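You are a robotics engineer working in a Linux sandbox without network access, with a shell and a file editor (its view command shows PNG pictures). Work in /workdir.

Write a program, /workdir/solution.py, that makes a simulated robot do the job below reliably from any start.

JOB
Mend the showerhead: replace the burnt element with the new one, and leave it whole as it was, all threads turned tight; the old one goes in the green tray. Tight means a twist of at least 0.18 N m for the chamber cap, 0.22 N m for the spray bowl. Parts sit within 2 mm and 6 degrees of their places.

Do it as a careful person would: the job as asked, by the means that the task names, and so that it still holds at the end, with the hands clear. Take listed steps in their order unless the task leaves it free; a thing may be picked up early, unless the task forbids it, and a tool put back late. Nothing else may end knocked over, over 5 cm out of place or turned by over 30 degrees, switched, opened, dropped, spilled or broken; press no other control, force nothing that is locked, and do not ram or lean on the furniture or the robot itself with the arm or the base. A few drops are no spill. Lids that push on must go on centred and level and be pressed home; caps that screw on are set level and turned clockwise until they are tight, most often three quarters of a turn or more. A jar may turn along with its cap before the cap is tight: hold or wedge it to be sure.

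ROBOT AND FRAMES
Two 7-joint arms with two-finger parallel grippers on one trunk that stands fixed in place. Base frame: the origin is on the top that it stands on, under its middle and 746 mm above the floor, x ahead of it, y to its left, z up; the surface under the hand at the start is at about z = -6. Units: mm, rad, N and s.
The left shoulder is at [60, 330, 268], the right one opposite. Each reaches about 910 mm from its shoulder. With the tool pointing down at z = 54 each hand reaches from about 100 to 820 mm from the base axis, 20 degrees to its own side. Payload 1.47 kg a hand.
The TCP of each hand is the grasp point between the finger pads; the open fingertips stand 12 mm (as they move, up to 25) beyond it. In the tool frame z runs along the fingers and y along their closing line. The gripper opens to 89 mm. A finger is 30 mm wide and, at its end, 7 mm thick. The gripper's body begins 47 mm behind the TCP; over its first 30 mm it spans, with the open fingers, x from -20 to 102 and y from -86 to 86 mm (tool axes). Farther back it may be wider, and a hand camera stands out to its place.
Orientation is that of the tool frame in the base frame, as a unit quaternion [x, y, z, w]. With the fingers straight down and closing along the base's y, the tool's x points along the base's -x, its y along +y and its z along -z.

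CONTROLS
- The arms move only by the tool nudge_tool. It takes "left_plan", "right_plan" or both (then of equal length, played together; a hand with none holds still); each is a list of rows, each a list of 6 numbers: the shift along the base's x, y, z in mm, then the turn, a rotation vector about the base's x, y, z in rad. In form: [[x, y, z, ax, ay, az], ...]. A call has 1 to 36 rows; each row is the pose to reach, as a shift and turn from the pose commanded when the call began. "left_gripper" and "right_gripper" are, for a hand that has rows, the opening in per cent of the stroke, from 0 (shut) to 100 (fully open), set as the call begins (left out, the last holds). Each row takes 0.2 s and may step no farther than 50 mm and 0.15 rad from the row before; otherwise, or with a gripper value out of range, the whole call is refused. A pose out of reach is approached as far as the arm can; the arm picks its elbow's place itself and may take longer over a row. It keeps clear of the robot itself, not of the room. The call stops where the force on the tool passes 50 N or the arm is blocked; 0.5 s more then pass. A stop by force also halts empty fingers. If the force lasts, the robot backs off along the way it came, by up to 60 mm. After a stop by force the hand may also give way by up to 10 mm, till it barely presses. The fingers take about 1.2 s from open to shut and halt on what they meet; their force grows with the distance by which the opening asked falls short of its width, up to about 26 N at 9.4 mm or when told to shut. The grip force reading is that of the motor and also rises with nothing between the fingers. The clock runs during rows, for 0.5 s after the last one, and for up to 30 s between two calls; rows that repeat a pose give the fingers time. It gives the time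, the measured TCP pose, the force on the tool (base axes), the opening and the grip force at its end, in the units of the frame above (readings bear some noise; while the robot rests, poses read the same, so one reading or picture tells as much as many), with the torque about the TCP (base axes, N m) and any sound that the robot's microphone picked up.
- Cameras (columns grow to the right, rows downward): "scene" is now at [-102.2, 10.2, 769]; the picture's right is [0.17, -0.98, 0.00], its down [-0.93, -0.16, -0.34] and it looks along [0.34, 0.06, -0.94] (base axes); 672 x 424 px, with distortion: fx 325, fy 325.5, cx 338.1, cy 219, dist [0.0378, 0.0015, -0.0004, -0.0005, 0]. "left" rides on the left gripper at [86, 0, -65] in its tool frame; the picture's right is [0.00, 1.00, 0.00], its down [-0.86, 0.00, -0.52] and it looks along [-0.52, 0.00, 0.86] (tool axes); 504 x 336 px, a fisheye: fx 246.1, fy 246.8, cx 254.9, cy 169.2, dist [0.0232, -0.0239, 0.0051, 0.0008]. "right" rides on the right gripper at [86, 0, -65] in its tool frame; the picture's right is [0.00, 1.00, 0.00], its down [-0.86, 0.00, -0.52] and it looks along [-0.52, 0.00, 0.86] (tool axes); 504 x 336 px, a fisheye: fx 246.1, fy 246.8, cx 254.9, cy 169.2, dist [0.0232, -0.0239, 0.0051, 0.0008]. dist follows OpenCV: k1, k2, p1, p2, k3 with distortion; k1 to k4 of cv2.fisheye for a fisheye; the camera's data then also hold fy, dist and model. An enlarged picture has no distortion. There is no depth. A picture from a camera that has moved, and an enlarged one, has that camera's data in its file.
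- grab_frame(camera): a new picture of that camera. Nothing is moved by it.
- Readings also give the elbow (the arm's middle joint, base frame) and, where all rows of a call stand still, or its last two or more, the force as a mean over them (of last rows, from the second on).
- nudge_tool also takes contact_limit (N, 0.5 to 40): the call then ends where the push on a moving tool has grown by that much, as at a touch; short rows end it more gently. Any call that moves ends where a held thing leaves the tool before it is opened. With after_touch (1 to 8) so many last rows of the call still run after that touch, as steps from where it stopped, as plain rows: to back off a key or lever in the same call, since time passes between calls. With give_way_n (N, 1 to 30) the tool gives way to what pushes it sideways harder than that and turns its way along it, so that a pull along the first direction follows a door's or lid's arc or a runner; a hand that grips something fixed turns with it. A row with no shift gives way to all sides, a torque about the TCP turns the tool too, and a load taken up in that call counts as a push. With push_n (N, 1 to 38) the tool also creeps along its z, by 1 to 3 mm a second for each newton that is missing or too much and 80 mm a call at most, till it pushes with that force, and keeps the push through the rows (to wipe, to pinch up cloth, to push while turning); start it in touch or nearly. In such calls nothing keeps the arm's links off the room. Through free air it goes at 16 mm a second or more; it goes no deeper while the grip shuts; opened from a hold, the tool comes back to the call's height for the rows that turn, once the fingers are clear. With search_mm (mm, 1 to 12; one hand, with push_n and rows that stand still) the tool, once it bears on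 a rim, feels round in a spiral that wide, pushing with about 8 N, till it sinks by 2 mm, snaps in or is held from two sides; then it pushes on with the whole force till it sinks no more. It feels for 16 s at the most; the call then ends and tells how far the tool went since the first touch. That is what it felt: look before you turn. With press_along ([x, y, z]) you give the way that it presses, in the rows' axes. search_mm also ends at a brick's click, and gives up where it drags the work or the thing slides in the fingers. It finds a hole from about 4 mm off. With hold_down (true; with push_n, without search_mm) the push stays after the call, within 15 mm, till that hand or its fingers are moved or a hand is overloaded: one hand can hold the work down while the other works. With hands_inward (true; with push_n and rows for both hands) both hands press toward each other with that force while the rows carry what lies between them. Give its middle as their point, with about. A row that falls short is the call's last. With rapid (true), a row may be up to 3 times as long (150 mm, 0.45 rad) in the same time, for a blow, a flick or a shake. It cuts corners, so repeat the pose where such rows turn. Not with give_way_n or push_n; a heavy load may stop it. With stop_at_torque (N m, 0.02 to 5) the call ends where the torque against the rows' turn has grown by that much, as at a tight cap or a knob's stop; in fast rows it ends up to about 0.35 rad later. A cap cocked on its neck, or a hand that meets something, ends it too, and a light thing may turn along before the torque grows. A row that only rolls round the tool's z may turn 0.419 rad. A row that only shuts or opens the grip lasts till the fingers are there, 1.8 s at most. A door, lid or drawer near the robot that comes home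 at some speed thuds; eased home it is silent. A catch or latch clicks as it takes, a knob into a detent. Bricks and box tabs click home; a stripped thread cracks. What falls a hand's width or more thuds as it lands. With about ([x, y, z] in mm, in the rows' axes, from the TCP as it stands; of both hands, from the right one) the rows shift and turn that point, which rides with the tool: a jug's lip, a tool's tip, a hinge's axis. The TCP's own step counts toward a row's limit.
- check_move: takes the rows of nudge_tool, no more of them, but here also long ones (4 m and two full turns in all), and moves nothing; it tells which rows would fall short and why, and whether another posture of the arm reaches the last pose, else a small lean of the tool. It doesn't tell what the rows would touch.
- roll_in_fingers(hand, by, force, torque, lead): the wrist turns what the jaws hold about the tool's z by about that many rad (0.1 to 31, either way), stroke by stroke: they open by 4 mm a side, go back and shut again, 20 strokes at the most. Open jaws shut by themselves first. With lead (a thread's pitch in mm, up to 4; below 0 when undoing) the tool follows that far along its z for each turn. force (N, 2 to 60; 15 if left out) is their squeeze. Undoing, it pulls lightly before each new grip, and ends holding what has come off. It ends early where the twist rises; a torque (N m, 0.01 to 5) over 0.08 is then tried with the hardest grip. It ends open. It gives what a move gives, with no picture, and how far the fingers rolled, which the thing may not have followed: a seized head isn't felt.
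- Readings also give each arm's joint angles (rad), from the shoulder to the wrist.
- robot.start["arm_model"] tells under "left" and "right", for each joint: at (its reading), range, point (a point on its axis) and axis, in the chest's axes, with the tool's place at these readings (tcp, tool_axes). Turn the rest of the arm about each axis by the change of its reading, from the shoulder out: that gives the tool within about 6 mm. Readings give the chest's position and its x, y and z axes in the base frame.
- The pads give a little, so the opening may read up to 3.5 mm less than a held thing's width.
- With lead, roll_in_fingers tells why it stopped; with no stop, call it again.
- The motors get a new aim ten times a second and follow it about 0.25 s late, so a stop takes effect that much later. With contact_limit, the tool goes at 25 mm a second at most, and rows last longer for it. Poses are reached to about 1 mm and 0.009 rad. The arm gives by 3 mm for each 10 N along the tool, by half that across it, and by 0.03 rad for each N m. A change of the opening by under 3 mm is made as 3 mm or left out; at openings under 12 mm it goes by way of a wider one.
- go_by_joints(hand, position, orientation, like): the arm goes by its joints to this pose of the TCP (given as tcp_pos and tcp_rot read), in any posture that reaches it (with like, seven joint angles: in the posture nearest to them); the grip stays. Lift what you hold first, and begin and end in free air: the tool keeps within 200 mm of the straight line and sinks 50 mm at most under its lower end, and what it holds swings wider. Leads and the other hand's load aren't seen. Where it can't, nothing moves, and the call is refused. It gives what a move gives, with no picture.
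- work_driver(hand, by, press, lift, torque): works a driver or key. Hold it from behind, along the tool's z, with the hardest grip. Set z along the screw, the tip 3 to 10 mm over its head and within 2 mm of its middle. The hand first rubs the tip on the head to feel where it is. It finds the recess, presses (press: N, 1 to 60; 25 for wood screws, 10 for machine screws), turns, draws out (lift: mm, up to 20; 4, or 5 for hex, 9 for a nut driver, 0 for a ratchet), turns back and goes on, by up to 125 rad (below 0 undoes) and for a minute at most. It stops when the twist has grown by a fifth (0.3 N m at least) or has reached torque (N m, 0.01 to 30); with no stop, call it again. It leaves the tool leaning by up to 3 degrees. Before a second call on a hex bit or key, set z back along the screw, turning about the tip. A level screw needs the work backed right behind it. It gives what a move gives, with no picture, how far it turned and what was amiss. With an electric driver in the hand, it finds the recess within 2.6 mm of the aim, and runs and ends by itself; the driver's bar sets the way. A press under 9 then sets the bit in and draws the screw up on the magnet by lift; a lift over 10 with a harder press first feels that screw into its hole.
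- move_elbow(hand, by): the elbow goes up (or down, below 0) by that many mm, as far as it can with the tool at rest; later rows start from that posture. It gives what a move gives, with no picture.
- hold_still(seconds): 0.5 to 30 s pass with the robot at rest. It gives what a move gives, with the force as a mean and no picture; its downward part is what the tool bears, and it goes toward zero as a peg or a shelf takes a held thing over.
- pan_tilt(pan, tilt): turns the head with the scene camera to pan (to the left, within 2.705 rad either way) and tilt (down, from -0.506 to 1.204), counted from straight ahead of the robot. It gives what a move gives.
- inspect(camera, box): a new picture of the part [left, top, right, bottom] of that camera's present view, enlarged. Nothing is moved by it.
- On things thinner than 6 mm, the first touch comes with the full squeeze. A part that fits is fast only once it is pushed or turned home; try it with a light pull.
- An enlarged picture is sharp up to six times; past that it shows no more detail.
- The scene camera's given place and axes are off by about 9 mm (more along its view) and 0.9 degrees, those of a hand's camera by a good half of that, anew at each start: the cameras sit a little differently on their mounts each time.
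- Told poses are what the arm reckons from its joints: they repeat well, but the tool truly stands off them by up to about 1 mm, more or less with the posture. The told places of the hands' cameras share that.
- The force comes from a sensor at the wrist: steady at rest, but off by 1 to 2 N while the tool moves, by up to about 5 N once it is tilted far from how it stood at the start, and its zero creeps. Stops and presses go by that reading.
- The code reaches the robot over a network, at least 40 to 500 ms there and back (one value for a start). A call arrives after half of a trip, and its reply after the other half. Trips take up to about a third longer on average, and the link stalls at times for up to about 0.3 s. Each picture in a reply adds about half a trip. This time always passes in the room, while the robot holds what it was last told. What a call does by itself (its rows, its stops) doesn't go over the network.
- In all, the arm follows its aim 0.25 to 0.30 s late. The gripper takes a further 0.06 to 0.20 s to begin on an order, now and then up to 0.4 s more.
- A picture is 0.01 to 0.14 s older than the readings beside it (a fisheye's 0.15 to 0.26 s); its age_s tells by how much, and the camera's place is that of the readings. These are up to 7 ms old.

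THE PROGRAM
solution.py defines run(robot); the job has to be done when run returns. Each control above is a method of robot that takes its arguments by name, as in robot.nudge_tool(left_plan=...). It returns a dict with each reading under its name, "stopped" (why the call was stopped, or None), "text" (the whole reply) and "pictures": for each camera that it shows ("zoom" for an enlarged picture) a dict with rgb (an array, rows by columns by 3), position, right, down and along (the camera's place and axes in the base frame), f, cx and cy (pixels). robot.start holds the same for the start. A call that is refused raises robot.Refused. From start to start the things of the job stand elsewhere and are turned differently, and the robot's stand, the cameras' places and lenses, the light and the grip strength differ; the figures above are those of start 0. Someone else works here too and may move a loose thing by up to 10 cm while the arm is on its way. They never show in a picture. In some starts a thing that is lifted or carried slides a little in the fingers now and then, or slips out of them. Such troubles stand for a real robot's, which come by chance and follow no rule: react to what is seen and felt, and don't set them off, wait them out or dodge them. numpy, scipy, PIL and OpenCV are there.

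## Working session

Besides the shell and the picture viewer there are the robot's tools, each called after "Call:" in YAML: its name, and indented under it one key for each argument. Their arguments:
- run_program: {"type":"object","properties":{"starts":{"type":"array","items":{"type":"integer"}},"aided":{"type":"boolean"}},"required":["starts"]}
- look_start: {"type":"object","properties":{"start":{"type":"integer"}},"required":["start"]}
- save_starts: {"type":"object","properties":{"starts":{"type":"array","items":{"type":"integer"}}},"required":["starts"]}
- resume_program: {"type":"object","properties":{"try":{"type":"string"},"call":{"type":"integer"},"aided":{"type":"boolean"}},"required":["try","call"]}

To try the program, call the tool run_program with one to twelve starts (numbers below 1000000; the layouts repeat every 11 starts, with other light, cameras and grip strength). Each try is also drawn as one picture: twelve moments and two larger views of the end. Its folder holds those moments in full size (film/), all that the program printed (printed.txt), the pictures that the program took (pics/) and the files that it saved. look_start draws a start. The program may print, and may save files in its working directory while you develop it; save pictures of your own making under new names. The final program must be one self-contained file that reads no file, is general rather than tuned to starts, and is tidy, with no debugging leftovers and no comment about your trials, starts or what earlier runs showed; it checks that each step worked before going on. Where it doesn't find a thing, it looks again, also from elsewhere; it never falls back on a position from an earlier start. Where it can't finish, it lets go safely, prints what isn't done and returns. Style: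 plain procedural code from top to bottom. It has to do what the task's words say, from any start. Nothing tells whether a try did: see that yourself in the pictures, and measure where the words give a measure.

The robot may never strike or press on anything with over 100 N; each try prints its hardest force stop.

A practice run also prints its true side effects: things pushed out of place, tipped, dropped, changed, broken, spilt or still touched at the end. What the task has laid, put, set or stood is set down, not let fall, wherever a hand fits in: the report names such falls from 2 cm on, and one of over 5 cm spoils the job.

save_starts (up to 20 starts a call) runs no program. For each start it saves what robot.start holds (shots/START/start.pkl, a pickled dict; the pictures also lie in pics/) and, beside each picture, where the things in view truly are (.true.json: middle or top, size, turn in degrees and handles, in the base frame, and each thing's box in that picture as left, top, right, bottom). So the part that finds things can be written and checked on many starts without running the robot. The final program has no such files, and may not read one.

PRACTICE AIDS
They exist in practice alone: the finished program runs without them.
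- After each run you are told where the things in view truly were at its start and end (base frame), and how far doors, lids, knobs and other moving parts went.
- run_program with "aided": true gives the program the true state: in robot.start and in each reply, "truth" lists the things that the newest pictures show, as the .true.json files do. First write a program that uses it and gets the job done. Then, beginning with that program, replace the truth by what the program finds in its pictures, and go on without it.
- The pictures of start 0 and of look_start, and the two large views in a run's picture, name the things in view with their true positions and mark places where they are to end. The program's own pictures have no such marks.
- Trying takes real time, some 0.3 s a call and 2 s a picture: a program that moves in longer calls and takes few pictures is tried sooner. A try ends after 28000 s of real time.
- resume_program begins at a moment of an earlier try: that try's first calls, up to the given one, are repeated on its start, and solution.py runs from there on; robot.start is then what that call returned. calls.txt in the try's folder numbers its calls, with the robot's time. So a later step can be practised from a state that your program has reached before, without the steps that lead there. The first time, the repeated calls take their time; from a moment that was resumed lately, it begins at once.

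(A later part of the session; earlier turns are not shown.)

```bash
cd /workdir && ls && wc -l src/* && cat src/00_head* src/10_* src/20_* src/30_*
```

```text
dev
pics
runs
shots
solution.py
src
start0
   20 src/00_head.py
   74 src/10_geometry.py
   76 src/20_shapes.py
  126 src/30_arm.py
  349 src/40_plan.py
  184 src/50_motion.py
  207 src/60_edges.py
  359 src/70_looking.py
  143 src/80_handling.py
  134 src/83_threads.py
   72 src/86_holding.py
   95 src/90_job.py
 1839 total
"""Replace the burnt element of an electric showerhead.

One hand holds the body by its pipe. The other takes off the spray bowl, the baffle disc and
the chamber cap, stands the burnt element in the tray, plugs in the new one and puts the parts
back. Things are found by fitting the edges of simple shapes to the pictures.

Units are mm, rad and N. A pose is a 4 x 4 matrix in the base frame.
"""
from heapq import heappop, heappush
from itertools import islice, product
from types import SimpleNamespace

import cv2
import numpy as np
from scipy.optimize import least_squares
from scipy.spatial import ConvexHull
from scipy.spatial.distance import cdist
from scipy.spatial.transform import Rotation


# ---------------------------------------------------------------- geometry

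DOWN = np.diag([1.0, -1.0, -1.0])


def wrap(angle, period=2 * np.pi):
    return (angle + period / 2) % period - period / 2


def unit(v):
    return v / np.maximum(np.linalg.norm(v, axis=-1, keepdims=True), 1e-9)


def rot_z(angle):
    a = np.asarray(angle, float)
    c, s, o = np.cos(a), np.sin(a), np.zeros_like(a)
    return np.stack([c, -s, o, s, c, o, o, o, o + 1], -1).reshape(a.shape + (3, 3))


def rot_y(angle):
    a = np.asarray(angle, float)
    c, s, o = np.cos(a), np.sin(a), np.zeros_like(a)
    return np.stack([c, o, s, o, o + 1, o, -s, o, c], -1).reshape(a.shape + (3, 3))


def frame(position=(0, 0, 0), axes=np.eye(3)):
    T = np.eye(4)
    T[:3, :3], T[:3, 3] = axes, position
    return T


def upright(x, y, z, yaw=0.0):
    return frame((x, y, z), rot_z(yaw))


def from_step(step):
    """Frame from a shift and a rotation vector."""
    return frame(step[:3], Rotation.from_rotvec(step[3:]).as_matrix())


def to_step(T):
    return np.r_[T[:3, 3], Rotation.from_matrix(T[:3, :3]).as_rotvec()]


def step_between(A, B):
    """The shift and turn, in base axes, that lead from pose A to pose B."""
    return np.r_[B[:3, 3] - A[:3, 3], Rotation.from_matrix(B[:3, :3] @ A[:3, :3].T).as_rotvec()]


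def stepped(T, step):
    return frame(T[:3, 3] + step[:3], Rotation.from_rotvec(step[3:]).as_matrix() @ T[:3, :3])


def raised(T, height):
    return frame((0, 0, height)) @ T


def apply(T, points):
    return np.asarray(points, float) @ T[:3, :3].T + T[:3, 3]


def yaw_of(T):
    return np.arctan2(T[1, 0], T[0, 0])


def tilt_of(T):
    return np.arccos(np.clip(T[2, 2], -1, 1))


def apart(A, B):
    """Level distance between two poses."""
    return np.linalg.norm(A[:2, 3] - B[:2, 3])


# ---------------------------------------------------------------- shapes

def drum(radius, low, high):
    return SimpleNamespace(at=upright(0, 0, (low + high) / 2), round=True,
                           half=np.array([radius, radius, (high - low) / 2]))


def brick(length, width, low, high):
    return SimpleNamespace(at=upright(0, 0, (low + high) / 2), round=False,
                           half=np.array([length / 2, width / 2, (high - low) / 2]))


def moved(T, solid):
    return SimpleNamespace(at=T @ solid.at, round=solid.round, half=solid.half)


def distance_to(solids, points):
    """Distance from each point to the nearest of the solids, below zero inside one."""
    nearest = np.full(points.shape[:-1], np.inf)
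    for solid in solids:
        p = np.abs((points - solid.at[:3, 3]) @ solid.at[:3, :3])
        if solid.round:
            beyond = np.stack([np.hypot(p[..., 0], p[..., 1]), p[..., 2]], -1) - solid.half[1:]
        else:
            beyond = p - solid.half
        outside = np.linalg.norm(np.maximum(beyond, 0), axis=-1)
        nearest = np.minimum(nearest, outside + np.minimum(beyond.max(-1), 0))
    return nearest


# A thing's own frame lies under its middle as it stands. Its x runs along the body's pipe, the
# bowl's rib, the element's tab and the tray's length, and toward the back of the leaflet.
PIPE = frame((0, 0, 24.5), rot_y(np.pi / 2))
PAGE = frame((-95, 0, 3), rot_y(0.524))
TRAY_FLOOR = 4.0
ELEMENT = [drum(10, 0, 9), drum(16, 9, 12), drum(13.5, 12, 44), brick(22, 12, 44, 62)]
SOLIDS = {
    'body': [drum(54, 0, 44), drum(50, 44, 55), drum(22, 55, 62), moved(PIPE, drum(11, 54, 131))],
    'bowl': [drum(59, 0, 75), brick(60, 12, 75, 89)],
    'cap': [drum(26, 0, 43), drum(5, 43, 55)],
    'disc': [drum(28, 0, 3), drum(11, 3, 17)],
    'old element': ELEMENT,
    'new element': ELEMENT,
    'tray': [brick(130, 100, 0, 28)],
    'block': [brick(60, 60, 0, 14)],
    'leaflet': [moved(PAGE @ frame((3, 0, 0)), brick(6, 420, 0, 300)),
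                moved(frame((95, 0, 0), rot_y(-0.14)), brick(6, 420, 0, 265))],
}

# For each part: the height of its seat on the body, how far it must rise to come well clear of the rest,
# the height of the TCP that grips it, how far it can slide in that grip, the width gripped, its weight,
# and whether it is round.
PARTS = {
    'bowl': SimpleNamespace(seat=45, clear=88, grip=102, slide=12, width=12, weight=1.3, round=False),
    'disc': SimpleNamespace(seat=95, clear=32, grip=29.5, slide=12, width=22, weight=0.1, round=True),
    'cap': SimpleNamespace(seat=52, clear=72, grip=40, slide=28, width=52, weight=0.3, round=True),
    'old element': SimpleNamespace(seat=27, clear=55, grip=72.5, slide=14, width=12, weight=0.4, round=False),
    'new element': SimpleNamespace(seat=27, clear=55, grip=72.5, slide=14, width=12, weight=0.4, round=False),
}
TIGHT_TWIST = {'cap': 0.29, 'bowl': 0.35}
THREAD_PITCH = 4.0


def solids_of(things, but=()):
    return [moved(T, solid) for name, T in things.items() if name not in but for solid in SOLIDS[name]]


def surface_points(name):
    """Points round the rims and the waist of each of a thing's solids."""
    a = np.linspace(0, 2 * np.pi, 16, endpoint=False)
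    ring = np.c_[np.cos(a), np.sin(a)]
    square = ring / np.abs(ring).max(1, keepdims=True)
    return np.vstack([apply(s.at, np.c_[ring if s.round else square, np.full(len(a), level)] * s.half)
                      for s in SOLIDS[name] for level in ((-1, 0, 1) if s.half[2] > 20 else (-1, 1))])


# ---------------------------------------------------------------- model of the arms

HANDS = ('left', 'right')
OTHER = {'left': 'right', 'right': 'left'}
SHOULDER = {'left': np.array([60.0, 330, 268]), 'right': np.array([60.0, -330, 268])}
JOINT_SENSE = {'left': np.array([-1.0, 1, -1, 1, -1, 1, -1]), 'right': np.ones(7)}
JOINT_LOW = np.array([-3.054, -2.024, -3.054, -0.052, -3.054, -1.658, -3.054])
JOINT_HIGH = np.array([3.054, 2.059, 3.054, 3.159, 3.054, 3.106, 3.054])
UPPER_ARM = np.array([52.5, 0, 293])
FOREARM = np.array([-77.5, 0, 342.5])
WRIST_TO_TCP = np.array([-76, 0, 246.8])
ROLL_LIMIT = 2.7
TRUNK = [drum(48, 0, 100), moved(upright(-14, 0, 0), brick(172, 52, 96, 122)),
         moved(frame((-15, 0, 120), rot_y(-0.196)), brick(38, 38, 0, 620))]
ARM_FEET = [moved(upright(*SHOULDER[hand][:2], 0), solid) for hand in HANDS
            for solid in (drum(64, -10, 30), drum(50, 30, 200),
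                          moved(upright(-25, 0, 0), brick(170, 136, -10, 6)))]
UNDER_ROBOT = list(product((-40, 115), (-390, 390)))

# Balls (x, y, z, radius) that cover each link of the right arm, from the shoulder to the tool.
LINK_BALLS = [np.array(balls, float) for balls in (
    [(0, -15, 0, 62), (0, 65, 0, 63), (0, 65, 80, 63), (0, 55, 140, 63), (0, 0, 150, 58)],
    [(10, 0, 220, 58), (52, 25, 293, 58)],
    [(0, -65, 0, 55), (-50, -55, 60, 55), (-77, -10, 130, 53), (-77, 0, 200, 51)],
    [(0, -15, -100, 48), (0, -55, -55, 38), (0, -55, 0, 43)],
    [(0, 15, 0, 47), (-76, 0, 0, 45), (-76, 0, 60, 45)],
    [(0, 0, -130, 45), (0, 20, -90, 35), (0, -20, -90, 35), (55, 0, -88, 24), (90, 0, -70, 24)])]
NEAR_SHOULDER, PAST_WRIST, FINGERS = slice(0, 6), slice(13, None), slice(-6, None)


def link_frames(hand, postures):
    """Origins and axes of the links, the tool last, for each of the postures."""
    q = np.atleast_2d(postures).T
    shoulder = np.tile(SHOULDER[hand], (q.shape[1], 1))
    R2 = rot_z(q[0]) @ rot_y(q[1])
    R3 = R2 @ rot_z(q[2])
    R4 = R3 @ rot_y(q[3])
    R5 = R4 @ rot_z(q[4])
    R6 = R5 @ rot_y(q[5])
    elbow = shoulder + R3 @ UPPER_ARM
    wrist = elbow + R4 @ FOREARM
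    return [(shoulder, R2), (shoulder, R3), (elbow, R4), (wrist, R5), (wrist, R6),
            (wrist + R6 @ WRIST_TO_TCP, R6 @ rot_z(q[6] + np.pi))]


def tool_poses(hand, postures):
    return [frame(p, R) for p, R in zip(*link_frames(hand, postures)[-1])]


def tool_balls(opening):
    fingers = [(0, side * (opening / 2 + y), z, radius) for side in (1, -1)
               for y, z, radius in ((2, 8, 14), (9, -18, 17), (22, -45, 22))]
    return np.vstack([LINK_BALLS[-1], fingers])


def arm_balls(hand, postures, opening):
    """Centres (posture, ball, xyz) and radii of the balls that cover an arm."""
    balls = LINK_BALLS[:-1] + [tool_balls(opening)]
    mirror = np.array([1, JOINT_SENSE[hand][0], 1])
    centres = [origin[:, None] + np.einsum('nij,bj->nbi', R, link[:, :3] * mirror)
               for (origin, R), link in zip(link_frames(hand, postures), balls)]
    return np.concatenate(centres, 1), np.vstack(balls)[:, 3]


def solve_postures(hand, position, axes, q7, wrist=1, shoulder=1):
    """Postures for tool poses, given the last joint and the two branches; NaN out of reach."""
    R6 = axes @ rot_z(np.pi - q7)
    span = position - R6 @ WRIST_TO_TCP - SHOULDER[hand]
    upper, fore = np.linalg.norm(UPPER_ARM), np.linalg.norm(FOREARM)
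    straight = np.arctan2(UPPER_ARM[0], UPPER_ARM[2]) - np.arctan2(FOREARM[0], FOREARM[2])
    with np.errstate(invalid='ignore'):
        q4 = straight + np.arccos(((span ** 2).sum(1) - upper ** 2 - fore ** 2) / (2 * upper * fore))
        span4, span6 = rot_y(-q4) @ UPPER_ARM + FOREARM, np.einsum('nji,nj->ni', R6, span)
        bend = np.arccos(span4[:, 2] / np.hypot(span6[:, 0], span6[:, 2]))
    q6 = wrap(-wrist * bend - np.arctan2(span6[:, 0], span6[:, 2]))
    span5 = np.einsum('nij,nj->ni', rot_y(q6), span6)
    q5 = wrap(np.arctan2(0, span4[:, 0]) - np.arctan2(span5[:, 1], span5[:, 0]))
    R3 = R6 @ rot_y(-q6) @ rot_z(-q5) @ rot_y(-q4)
    side = np.where(R3[:, 2, 0] < 0, shoulder, -shoulder)
    q1 = np.arctan2(side * R3[:, 1, 2], side * R3[:, 0, 2])
    q2 = side * np.arccos(np.clip(R3[:, 2, 2], -1, 1))
    q3 = np.arctan2(side * R3[:, 2, 1], -side * R3[:, 2, 0])
    return np.c_[q1, q2, q3, q4, q5, q6, q7]


def joint_room(postures):
    """Each posture's least distance from the end of a joint's range."""
    return np.nan_to_num(np.minimum(postures - JOINT_LOW, JOINT_HIGH - postures).min(-1), nan=-1)


def postures_for(hand, T, count):
    """Postures within the joints' ranges that put the tool at a pose."""
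    found = np.vstack([solve_postures(hand, T[:3, 3], T[:3, :3], np.linspace(-3, 3, count), *branches)
                       for branches in product((1, -1), repeat=2)])
    return found[joint_room(found) > 0]


# A station is a pose of the tool with its closing line level: x, y, z, roll and pitch. Roll turns it
# about the vertical, from where the camera is farthest from the shoulder, pitch about the closing line.

def bearing_of(hand, position):
    offset = np.asarray(position)[..., :2] - SHOULDER[hand][:2]
    return np.arctan2(offset[..., 1], offset[..., 0])


def station_of(hand, T):
    azimuth = np.arctan2(T[0, 1], -T[1, 1])
    return np.r_[T[:3, 3], wrap(azimuth - bearing_of(hand, T[:3, 3])), np.arctan2(T[2, 0], -T[2, 2])]


def axes_at(hand, stations):
    return rot_z(bearing_of(hand, stations) + stations[..., 3]) @ DOWN @ rot_y(stations[..., 4])


def pose_at(hand, station):
    return frame(station[:3], axes_at(hand, station))


def above(station, height):
    return station + (0, 0, height, 0, 0)


def usual_postures(hand, stations):
    """The postures at these stations that have the elbow on top."""
    stations = np.atleast_2d(stations)
    return solve_postures(hand, stations[:, :3], axes_at(hand, stations), -stations[:, 3])
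```

```bash
cd /workdir && cat src/40_*
```

```text
# ---------------------------------------------------------------- planning

WIDE_GAP = 22.0
HOLD_OPENING = 40.0
LOOK_HEIGHT = 60.0
FINGER_PLAY = 20.0
ANY_WAY = 16
ROLLS = np.linspace(-ROLL_LIMIT, ROLL_LIMIT, 15)
STROKES = np.arange(6)[:, None] + np.arange(10)


def ball_gaps(centres, radii, other_centres, other_radii):
    """Gap between each posture of one arm and each posture of the other."""
    d = cdist(centres.reshape(-1, 3), other_centres.reshape(-1, 3))
    d = (d.reshape(-1, *other_centres.shape[:2]) - other_radii).min(2)
    return (d.reshape(*centres.shape[:2], -1) - radii[:, None]).min(1)


def room_gaps(w, hand, postures, opening, solids):
    """For each posture the arm's gap to the solids, the table, the trunk and itself."""
    centres, radii = arm_balls(hand, np.nan_to_num(postures), opening)
    gaps = distance_to(solids + TRUNK, centres) - radii
    far, near = centres[:, PAST_WRIST], centres[:, NEAR_SHOULDER]
    own = (np.linalg.norm(far[:, :, None] - near[:, None], axis=-1) - radii[NEAR_SHOULDER]).min(2)
    own = np.minimum(own, distance_to(ARM_FEET, far)) - radii[PAST_WRIST]
    above = (centres[..., 2] - radii - w.table)[:, :FINGERS.start] + 8
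    # By swinging its elbow aside the arm gets a little nearer to its foot than in one plane.
    in_range = (joint_room(postures - [0, 0, 0, 0.15, 0, 0, 0]) > 0.03) & (np.abs(postures[:, 6]) < 2.85)
    return np.where(in_range, np.c_[gaps, own, above].min(1), -np.inf)


def present_balls(w, hand):
    return arm_balls(hand, w.posture[hand], w.opening[hand])


def arm_gaps(w, hand, postures, opening, but=()):
    """For each posture the arm's gap to everything known but the things named."""
    gaps = room_gaps(w, hand, postures, opening, solids_of(w.things, but) + w.unknown)
    balls = arm_balls(hand, np.nan_to_num(postures), opening)
    return np.minimum(gaps, ball_gaps(*balls, *present_balls(w, OTHER[hand]))[:, 0])


def load_gaps(w, points, other_arm):
    """Gap from each set of points on a load to everything known and to the other arm's balls."""
    centres, radii = other_arm
    to_arm = (cdist(points.reshape(-1, 3), centres[0]) - radii).min(1).reshape(points.shape[:-1])
    return np.minimum(distance_to(solids_of(w.things) + TRUNK + ARM_FEET, points), to_arm).min(-1)


def through(corners, longest_step):
    """Points along a chain of corners, in steps no longer than given for each coordinate."""
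    legs = [np.linspace(a, b, 2 + int(np.max(np.abs(b - a) / longest_step)))
            for a, b in zip(corners, corners[1:])]
    return np.vstack(legs)


def passing_gap(w, hand, postures):
    """The least gap of the arm and its load, which may slide down in the fingers, in these postures."""
    gap = arm_gaps(w, hand, postures, w.opening[hand]).min()
    if hand in w.load and gap > 0:
        points = apply(w.load[hand].in_tool, surface_points(w.load[hand].name))
        points = np.array([apply(T, points) for T in tool_poses(hand, postures)])
        points = np.hstack([points, points - (0, 0, PARTS[w.load[hand].name].slide)])
        least = min(load_gaps(w, points, present_balls(w, OTHER[hand])).min(), points[..., 2].min() - w.table)
        gap = min(gap, least + 8)
    return gap


def route_gap(w, hand, corners):
    return passing_gap(w, hand, usual_postures(hand, through(corners, [15, 15, 15, 0.15, 0.1])))


def climb_gap(w, hand, station, top):
    """The least gap on the way straight up from a station, as far as that way narrows."""
    gap = route_gap(w, hand, [station, above(station, top - station[2])])
    return gap if gap < route_gap(w, hand, [station, station]) - 1 else np.inf


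def plan_routes(w, hand, start, goal):
    """Lists of stations that lead up, across and down from start to goal, the low and roomy ones first."""
    across = unit(np.r_[start[1] - goal[1], goal[0] - start[0]])
    halfway = (start[3:] + goal[3:]) / 2
    attitudes = (halfway, start[3:], goal[3:], (start[3], goal[4]), (goal[3], start[4]), (0, 0))
    climbs = {top: min(climb_gap(w, hand, end, top) for end in (start, goal))
              for top in max(start[2], goal[2]) + np.array([0, 20, 45, 80, 130, 200, 280])}
    options = sorted((top + abs(aside) / 2 + 8 * timing, top, aside, timing, False) for top, aside, timing in
                     product(climbs, (0, 70, -70, 160, -160, 280, -280), range(len(attitudes))))
    least_gap = 8 if hand in w.load else 3
    while options:
        cost, top, aside, timing, checked = heappop(options)
        first, last = above(start, top - start[2]), above(goal, top - goal[2])
        via = np.r_[(first + last)[:2] / 2 + aside * across, top, attitudes[timing]]
        corners = [first, via, last] if aside or timing else [first, last]
        if checked:
            yield [start] + corners + [goal]
        elif climbs[top] > least_gap:
            gap = min(route_gap(w, hand, corners), climbs[top] + 8)
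            if gap > least_gap:
                heappush(options, (cost + 15 * max(0, WIDE_GAP - gap), top, aside, timing, True))


def nearest_posture(hand, T, like):
    postures = postures_for(hand, T, 300)
    return postures[np.linalg.norm(postures - like, axis=1).argmin()] if len(postures) else None


def plan_swing(w, hand, goal):
    """Postures that lead from the present one to the goal by the joints, and their least gap."""
    start, chance = w.posture[hand], np.random.default_rng(0)
    vias = [nearest_posture(hand, raised(tool_poses(hand, end)[0], rise), end)
            for rise in (80, 160, 260) for end in (start, goal)]
    vias = [via for via in vias if via is not None] + [(start + goal) / 2]
    vias += [np.clip(via + chance.normal(0, 0.4, 7), JOINT_LOW + 0.1, JOINT_HIGH - 0.1)
             for _ in range(25) for via in vias]
    wanted = min(WIDE_GAP, passing_gap(w, hand, np.array([start, goal]))) - 2
    best, widest = None, -np.inf
    for corners in [[start, goal]] + [[start, via, goal] for via in vias]:
        gap = passing_gap(w, hand, through(corners, 0.04))
        if gap > widest:
            best, widest = corners, gap
        if gap >= wanted:
            break
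    return best if widest >= np.clip(wanted, -3, 10 if hand in w.load else 5) else None


def stations_round(hand, T, tool_on_thing, ways):
    """Stations that put the tool so on a thing at pose T, for so many ways to turn it on its axis."""
    return np.array([station_of(hand, T @ upright(0, 0, 0, 2 * np.pi * way / ways) @ tool_on_thing)
                     for way in range(ways)])


def is_barred(w, stations):
    """Which of the stations are much like one that the arm has failed to reach."""
    steps = np.atleast_2d(stations)[:, None] - np.reshape(w.barred, (-1, 5))
    return (np.abs(steps) < (8, 8, 8, 0.3, 0.1)).all(2).any(1)


def roomiest(w, hand, stations, opening, but=(), favour_first=0):
    """The station with room on the way down to it that takes the least rolling, and its gap."""
    heights = np.linspace(0, LOOK_HEIGHT, 4)
    postures = usual_postures(hand, [above(*pair) for pair in product(stations, heights)])
    gaps = arm_gaps(w, hand, postures, opening, but).reshape(len(stations), -1).min(1)
    gaps[is_barred(w, stations)] = -np.inf
    roll = stations[:, 3]
    merit = np.minimum(gaps, WIDE_GAP) - np.abs(roll + w.posture[hand][6]) - 1.2 * np.abs(roll)
    merit[0] += favour_first
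    return stations[merit.argmax()], gaps[merit.argmax()]


def grips_for(name):
    """Ways to grip a part, the plainest first: the tool's pose on it and the width gripped."""
    part = PARTS[name]
    if 'element' not in name:
        return [(frame((0, 0, part.grip), DOWN), part.width)]
    grips = []
    for pitch, (turn, width) in product((0, 0.3, -0.3, 0.55, -0.55), ((0, 12), (np.pi / 2, 22))):
        # The tool leans about its fingertips' lower corner, which so stays clear of the coil.
        corner = np.array([-15 * np.sign(pitch), 0, 25])
        on_tab = frame((corner[0] * (1 - abs(pitch)), 0, part.grip - 25), DOWN @ rot_y(pitch))
        grips.append((upright(0, 0, 0, turn) @ on_tab @ frame(-corner), width))
    return grips


def tray_stations(w, hand, in_tool, opening):
    """Sets of stations that lay an element in the tray so that it sinks toward the middle, the flattest first."""
    rim, balls, ways = apply(w.things['tray'], EDGES['tray'][0][:, :3]), tool_balls(opening), []
    for pitch, offset in product((1.2, 0.9, 0.6, 0.3, 0, -0.3, -0.6), (0, 20, -20)):
        tool = frame(axes=DOWN @ rot_y(pitch))
        part = tool @ in_tool
        lowest = apply(part, surface_points('old element'))[:, 2].min()
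        on_floor = frame(-np.r_[part[:2, 3] + 28 * unit(part[:2, 2]), lowest]) @ tool
        stations = stations_round(hand, w.things['tray'] @ upright(offset, 0, TRAY_FLOOR), on_floor, ANY_WAY)
        free = [(cdist(rim, apply(pose_at(hand, station), balls[:, :3])) - balls[:, 3]).min() > 3
                for station in stations]
        if 0.25 < tilt_of(part) < 1.7 and any(free):
            ways.append((abs(offset) / 50 - tilt_of(part), stations[free]))
    return [stations for _, stations in sorted(ways, key=lambda way: way[0])]


def plan_tray(w, hand, in_tool, opening):
    """The station and gap for laying an element in the tray: the flattest way that has room enough."""
    best = None, -np.inf
    for stations in tray_stations(w, hand, in_tool, opening):
        station, gap = roomiest(w, hand, stations, opening, ['tray'])
        if gap > best[1]:
            best = station, gap
        if gap > WIDE_GAP - 4:
            break
    return best


def seat_of(w, name):
    return w.things['body'] @ upright(0, 0, PARTS[name].seat, w.seat_yaw.get(name, np.pi / 2))


def onward_gap(w, hand, name, tool_on_thing, opening):
    """The gap that the hand will have where an element that it grips in this way has to go."""
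    if name == 'old element':
        return plan_tray(w, hand, np.linalg.inv(tool_on_thing), opening)[1]
    stations = stations_round(hand, seat_of(w, name), tool_on_thing, 2)
    return roomiest(w, hand, stations, opening, w.mounted + ['body'])[1]


def plan_grip(w, hand, name):
    """The station, width and gap of the hand's best grip on a part."""
    part, best = PARTS[name], None
    but = w.mounted + ['body'] if name in w.mounted else [name]
    for rank, (tool_on_thing, width) in enumerate(grips_for(name)):
        stations = stations_round(hand, w.things[name], tool_on_thing, ANY_WAY if part.round else 2)
        station, gap = roomiest(w, hand, stations, width + FINGER_PLAY, but)
        if 'element' in name and (best is None or min(gap, 16) - rank > best.merit):
            gap = min(gap, onward_gap(w, hand, name, tool_on_thing, width + FINGER_PLAY))
        merit = min(gap, 16) - rank
        if best is None or merit > best.merit:
            best = SimpleNamespace(station=station, width=width, gap=gap, merit=merit)
    return best


def hold_pose(body, out, side):
    """Tool pose on the pipe, leaning out from the bowl and to one side, its tips just off the table."""
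    past_axis = (21 - (HOLD_OPENING / 2 + 6) * abs(np.sin(side))) / np.cos(side) - 15 * np.sin(out)
    lean = from_step([108, 0, PIPE[2, 3], side, 0, 0]) @ frame(axes=rot_y(out))
    return body @ lean @ frame((0, 0, 25 - min(past_axis / np.cos(out), 14)), DOWN)


def plan_hold(w, worker, body, errands):
    """The roomiest way to hold the body at this pose while the worker turns above it; None if none."""
    holder, solids = OTHER[worker], solids_of(w.things, but=w.mounted + ['body'])
    heights = [w.table + PARTS[name].seat + PARTS[name].grip for name in ('cap', 'bowl')] + [220]
    turning = usual_postures(worker, [(*body[:2, 3], z, roll, 0) for roll, z in product(ROLLS, heights)])
    turning_gaps = room_gaps(w, worker, turning, 70, solids).reshape(len(ROLLS), -1).min(1)
    if turning_gaps[STROKES].min(1).max() < 5:
        return None
    sweep, best = arm_balls(worker, np.nan_to_num(turning), 70), None
    solids.append(moved(body, drum(50, 45, 220)))
    arms_cross = body[:3, 0] @ unit(SHOULDER[worker] - SHOULDER[holder])
    ill_suited = 10 * (2 - len(errands)) + 10 * max(arms_cross, 0)
    for out, side in product(np.radians([10, 20, 30]), np.radians([0, -15, 15, -30, 30])):
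        postures = postures_for(holder, hold_pose(body, out, side), 40)
        postures = postures[(joint_room(postures) > 0.12) & (np.abs(postures[:, 2]) < 1.3)
                            & (np.abs(postures[:, 4]) < 1.6) & (postures[:, 5] > 0.25)]
        gaps = room_gaps(w, holder, postures, HOLD_OPENING, solids)
        postures, gaps = postures[gaps > 5], gaps[gaps > 5]
        if not len(postures):
            continue
        balls = arm_balls(holder, postures, HOLD_OPENING)
        between = ball_gaps(*balls, *sweep).reshape(len(postures), len(ROLLS), -1).min(2)
        gaps = np.minimum(np.minimum(between, turning_gaps)[:, STROKES].min(2), gaps[:, None])
        blocked = sum(ball_gaps(*balls, *errand).max(1) < WIDE_GAP for errand in errands)
        backward = np.maximum(np.abs(postures[:, 0]) - 1.4, 0)
        awkward = 3 * np.abs(postures[:, 2]) + 20 * backward + 5 * abs(side) + 6 * blocked + ill_suited
        merit = np.minimum(gaps, WIDE_GAP) + 0.02 * gaps - awkward[:, None]
        i, j = np.unravel_index(merit.argmax(), merit.shape)
        if gaps[i, j] > 5 and (best is None or merit[i, j] > best.merit):
            best = SimpleNamespace(merit=merit[i, j], gap=gaps[i, j], lean=(out, side), posture=postures[i],
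                                   rolls=ROLLS[STROKES[j, [0, -1]]])
    return best


def plan_shift(w, hand, goal, margin):
    """Stations for sliding the whole showerhead by its rib toward the goal, and the share of the way they make."""
    start, together = w.things['body'], w.mounted + ['body']
    step = step_between(start, goal)
    way = [upright(*(start[:3, 3] + s[:3]), yaw_of(start) + s[5])
           for s in through([0 * step, step], [8, 8, 8, 1, 1, 0.06])]
    rib = np.linalg.inv(start) @ w.things['bowl']
    points = np.vstack([surface_points('body'), apply(rib, surface_points('bowl'))])
    solids = solids_of(w.things, together)
    gaps = distance_to(solids + TRUNK + ARM_FEET, np.array([apply(T, points) for T in way])).min(1)
    free, best = gaps > min(margin, gaps[0] - 1), None
    for first in stations_round(hand, w.things['bowl'], grips_for('bowl')[0][0], 2):
        on_body = np.linalg.inv(start) @ pose_at(hand, first)
        stations = np.array([station_of(hand, T @ on_body) for T in way])
        stations[:, 3] = np.unwrap(stations[:, 3])
        postures = usual_postures(hand, np.vstack([stations, above(stations, LOOK_HEIGHT)]))
        gaps = arm_gaps(w, hand, postures, 32, together).reshape(2, -1).min(0)
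        count = int(np.cumprod(free & (gaps > margin / 2) & ~is_barred(w, stations)).sum())
        merit = 30 * count + gaps[:count].min(initial=WIDE_GAP) - np.abs(stations[:, 3]).max()
        if best is None or merit > best.merit:
            best = SimpleNamespace(merit=merit, stations=stations[:count], share=count / len(way),
                                   station=first, width=PARTS['bowl'].width, gap=gaps[0])
    return best


def errands_of(w, hand):
    """Balls of the arm's free postures at the new element and at the tray, for those that it reaches."""
    grips = [tool_on_thing for tool_on_thing, _ in grips_for('new element')[:6]]
    stations = {'new element': [stations_round(hand, w.things['new element'], T, 2) for T in grips],
                'tray': tray_stations(w, hand, np.linalg.inv(grips[0]), 36)}
    errands = []
    for name in stations:
        postures = usual_postures(hand, np.vstack(stations[name]))
        gaps = room_gaps(w, hand, postures, 36, solids_of(w.things, w.mounted + ['body', name]))
        free = (gaps > 5) & (postures[:, 3] > 0.8)
        if free.any():
            errands.append(arm_balls(hand, postures[free][::1 + free.sum() // 12], 36))
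    return errands


def inside_table(w, spots):
    """How far the spots lie within the part of the table that is known: that between what stands on it."""
    feet = np.vstack([apply(T, surface_points(thing)) for thing, T in w.things.items()])
    hull = ConvexHull(np.vstack([feet[feet[:, 2] < w.table + 10, :2], UNDER_ROBOT])).equations
    return -(spots @ hull[:, :2].T + hull[:, 2]).max(-1)


def plan_site(w, reluctance):
    """Choose the hand that works, where the showerhead stands meanwhile, and how it is held."""
    home = w.things['body']
    errands = {hand: errands_of(w, hand) for hand in HANDS}
    shifts = [reach * np.array([np.cos(a), np.sin(a)]) for reach in (35, 70, 110, 160)
              for a in np.radians(range(0, 360, 30))]
    sites = [(0.03 * np.linalg.norm(shift) + 3 * abs(turn), shift, turn)
             for shift, turn in product([np.zeros(2)] + shifts, np.radians(range(-120, 121, 15)))]
    best = None
    for cost, shift, turn in sorted(sites, key=lambda site: site[0]):
        cost += reluctance * (cost > 0)
        if (best is not None and best.merit > WIDE_GAP - 2 - cost) or (cost and 'bowl' not in w.mounted):
            break
        body = upright(*(home[:2, 3] + shift), w.table, yaw_of(home) + turn)
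        if cost and (inside_table(w, body[:2, 3]) < 15
                     or all(plan_shift(w, hand, body, 12).share < 1 for hand in HANDS)):
            continue
        for worker in HANDS:
            hold = plan_hold(w, worker, body, errands[worker])
            if hold and (best is None or hold.merit - cost > best.merit):
                best = SimpleNamespace(merit=hold.merit - cost, body=body, hold=hold, worker=worker, away=cost > 0)
    return best


def free_spots(w, name):
    """Poses for a part on bare table, well apart and the best first."""
    radius, worker = max(solid.half[0] for solid in SOLIDS[name]), w.site.worker
    body = w.things['body'][:2, 3]
    spots = body + np.array(list(product(range(-450, 451, 15), repeat=2)))
    spots = spots[inside_table(w, spots) > radius / 2]
    points = np.stack([np.c_[spots, np.full(len(spots), w.table + z)] for z in (5, 50, 100, 160)], 1)
    holder = arm_balls(OTHER[worker], w.site.hold.posture, HOLD_OPENING)
    room = np.minimum(load_gaps(w, points, holder), distance_to(TRUNK, points).min(1) - 30) - radius
    spots, room = spots[room > 15], room[room > 15]
    postures = usual_postures(worker, [(*spot, w.table + 100, roll, 0) for spot, roll in product(spots, (-1.5, 0, 1.5))])
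    arm_room = np.clip(arm_gaps(w, worker, postures, 70), 0, 40).reshape(-1, 3).mean(1)
    stretch = np.abs(np.linalg.norm(spots - SHOULDER[worker][:2], axis=1) - 350)
    merit = np.minimum(room, 50) + arm_room - 0.1 * np.linalg.norm(spots - body, axis=1) - 0.003 * stretch ** 2
    chosen = []
    for spot in spots[np.argsort(-merit)]:
        if all(np.linalg.norm(spot - other) > 60 for other in chosen):
            chosen.append(spot)
    return [upright(*spot, w.table) for spot in chosen[:10]]
```

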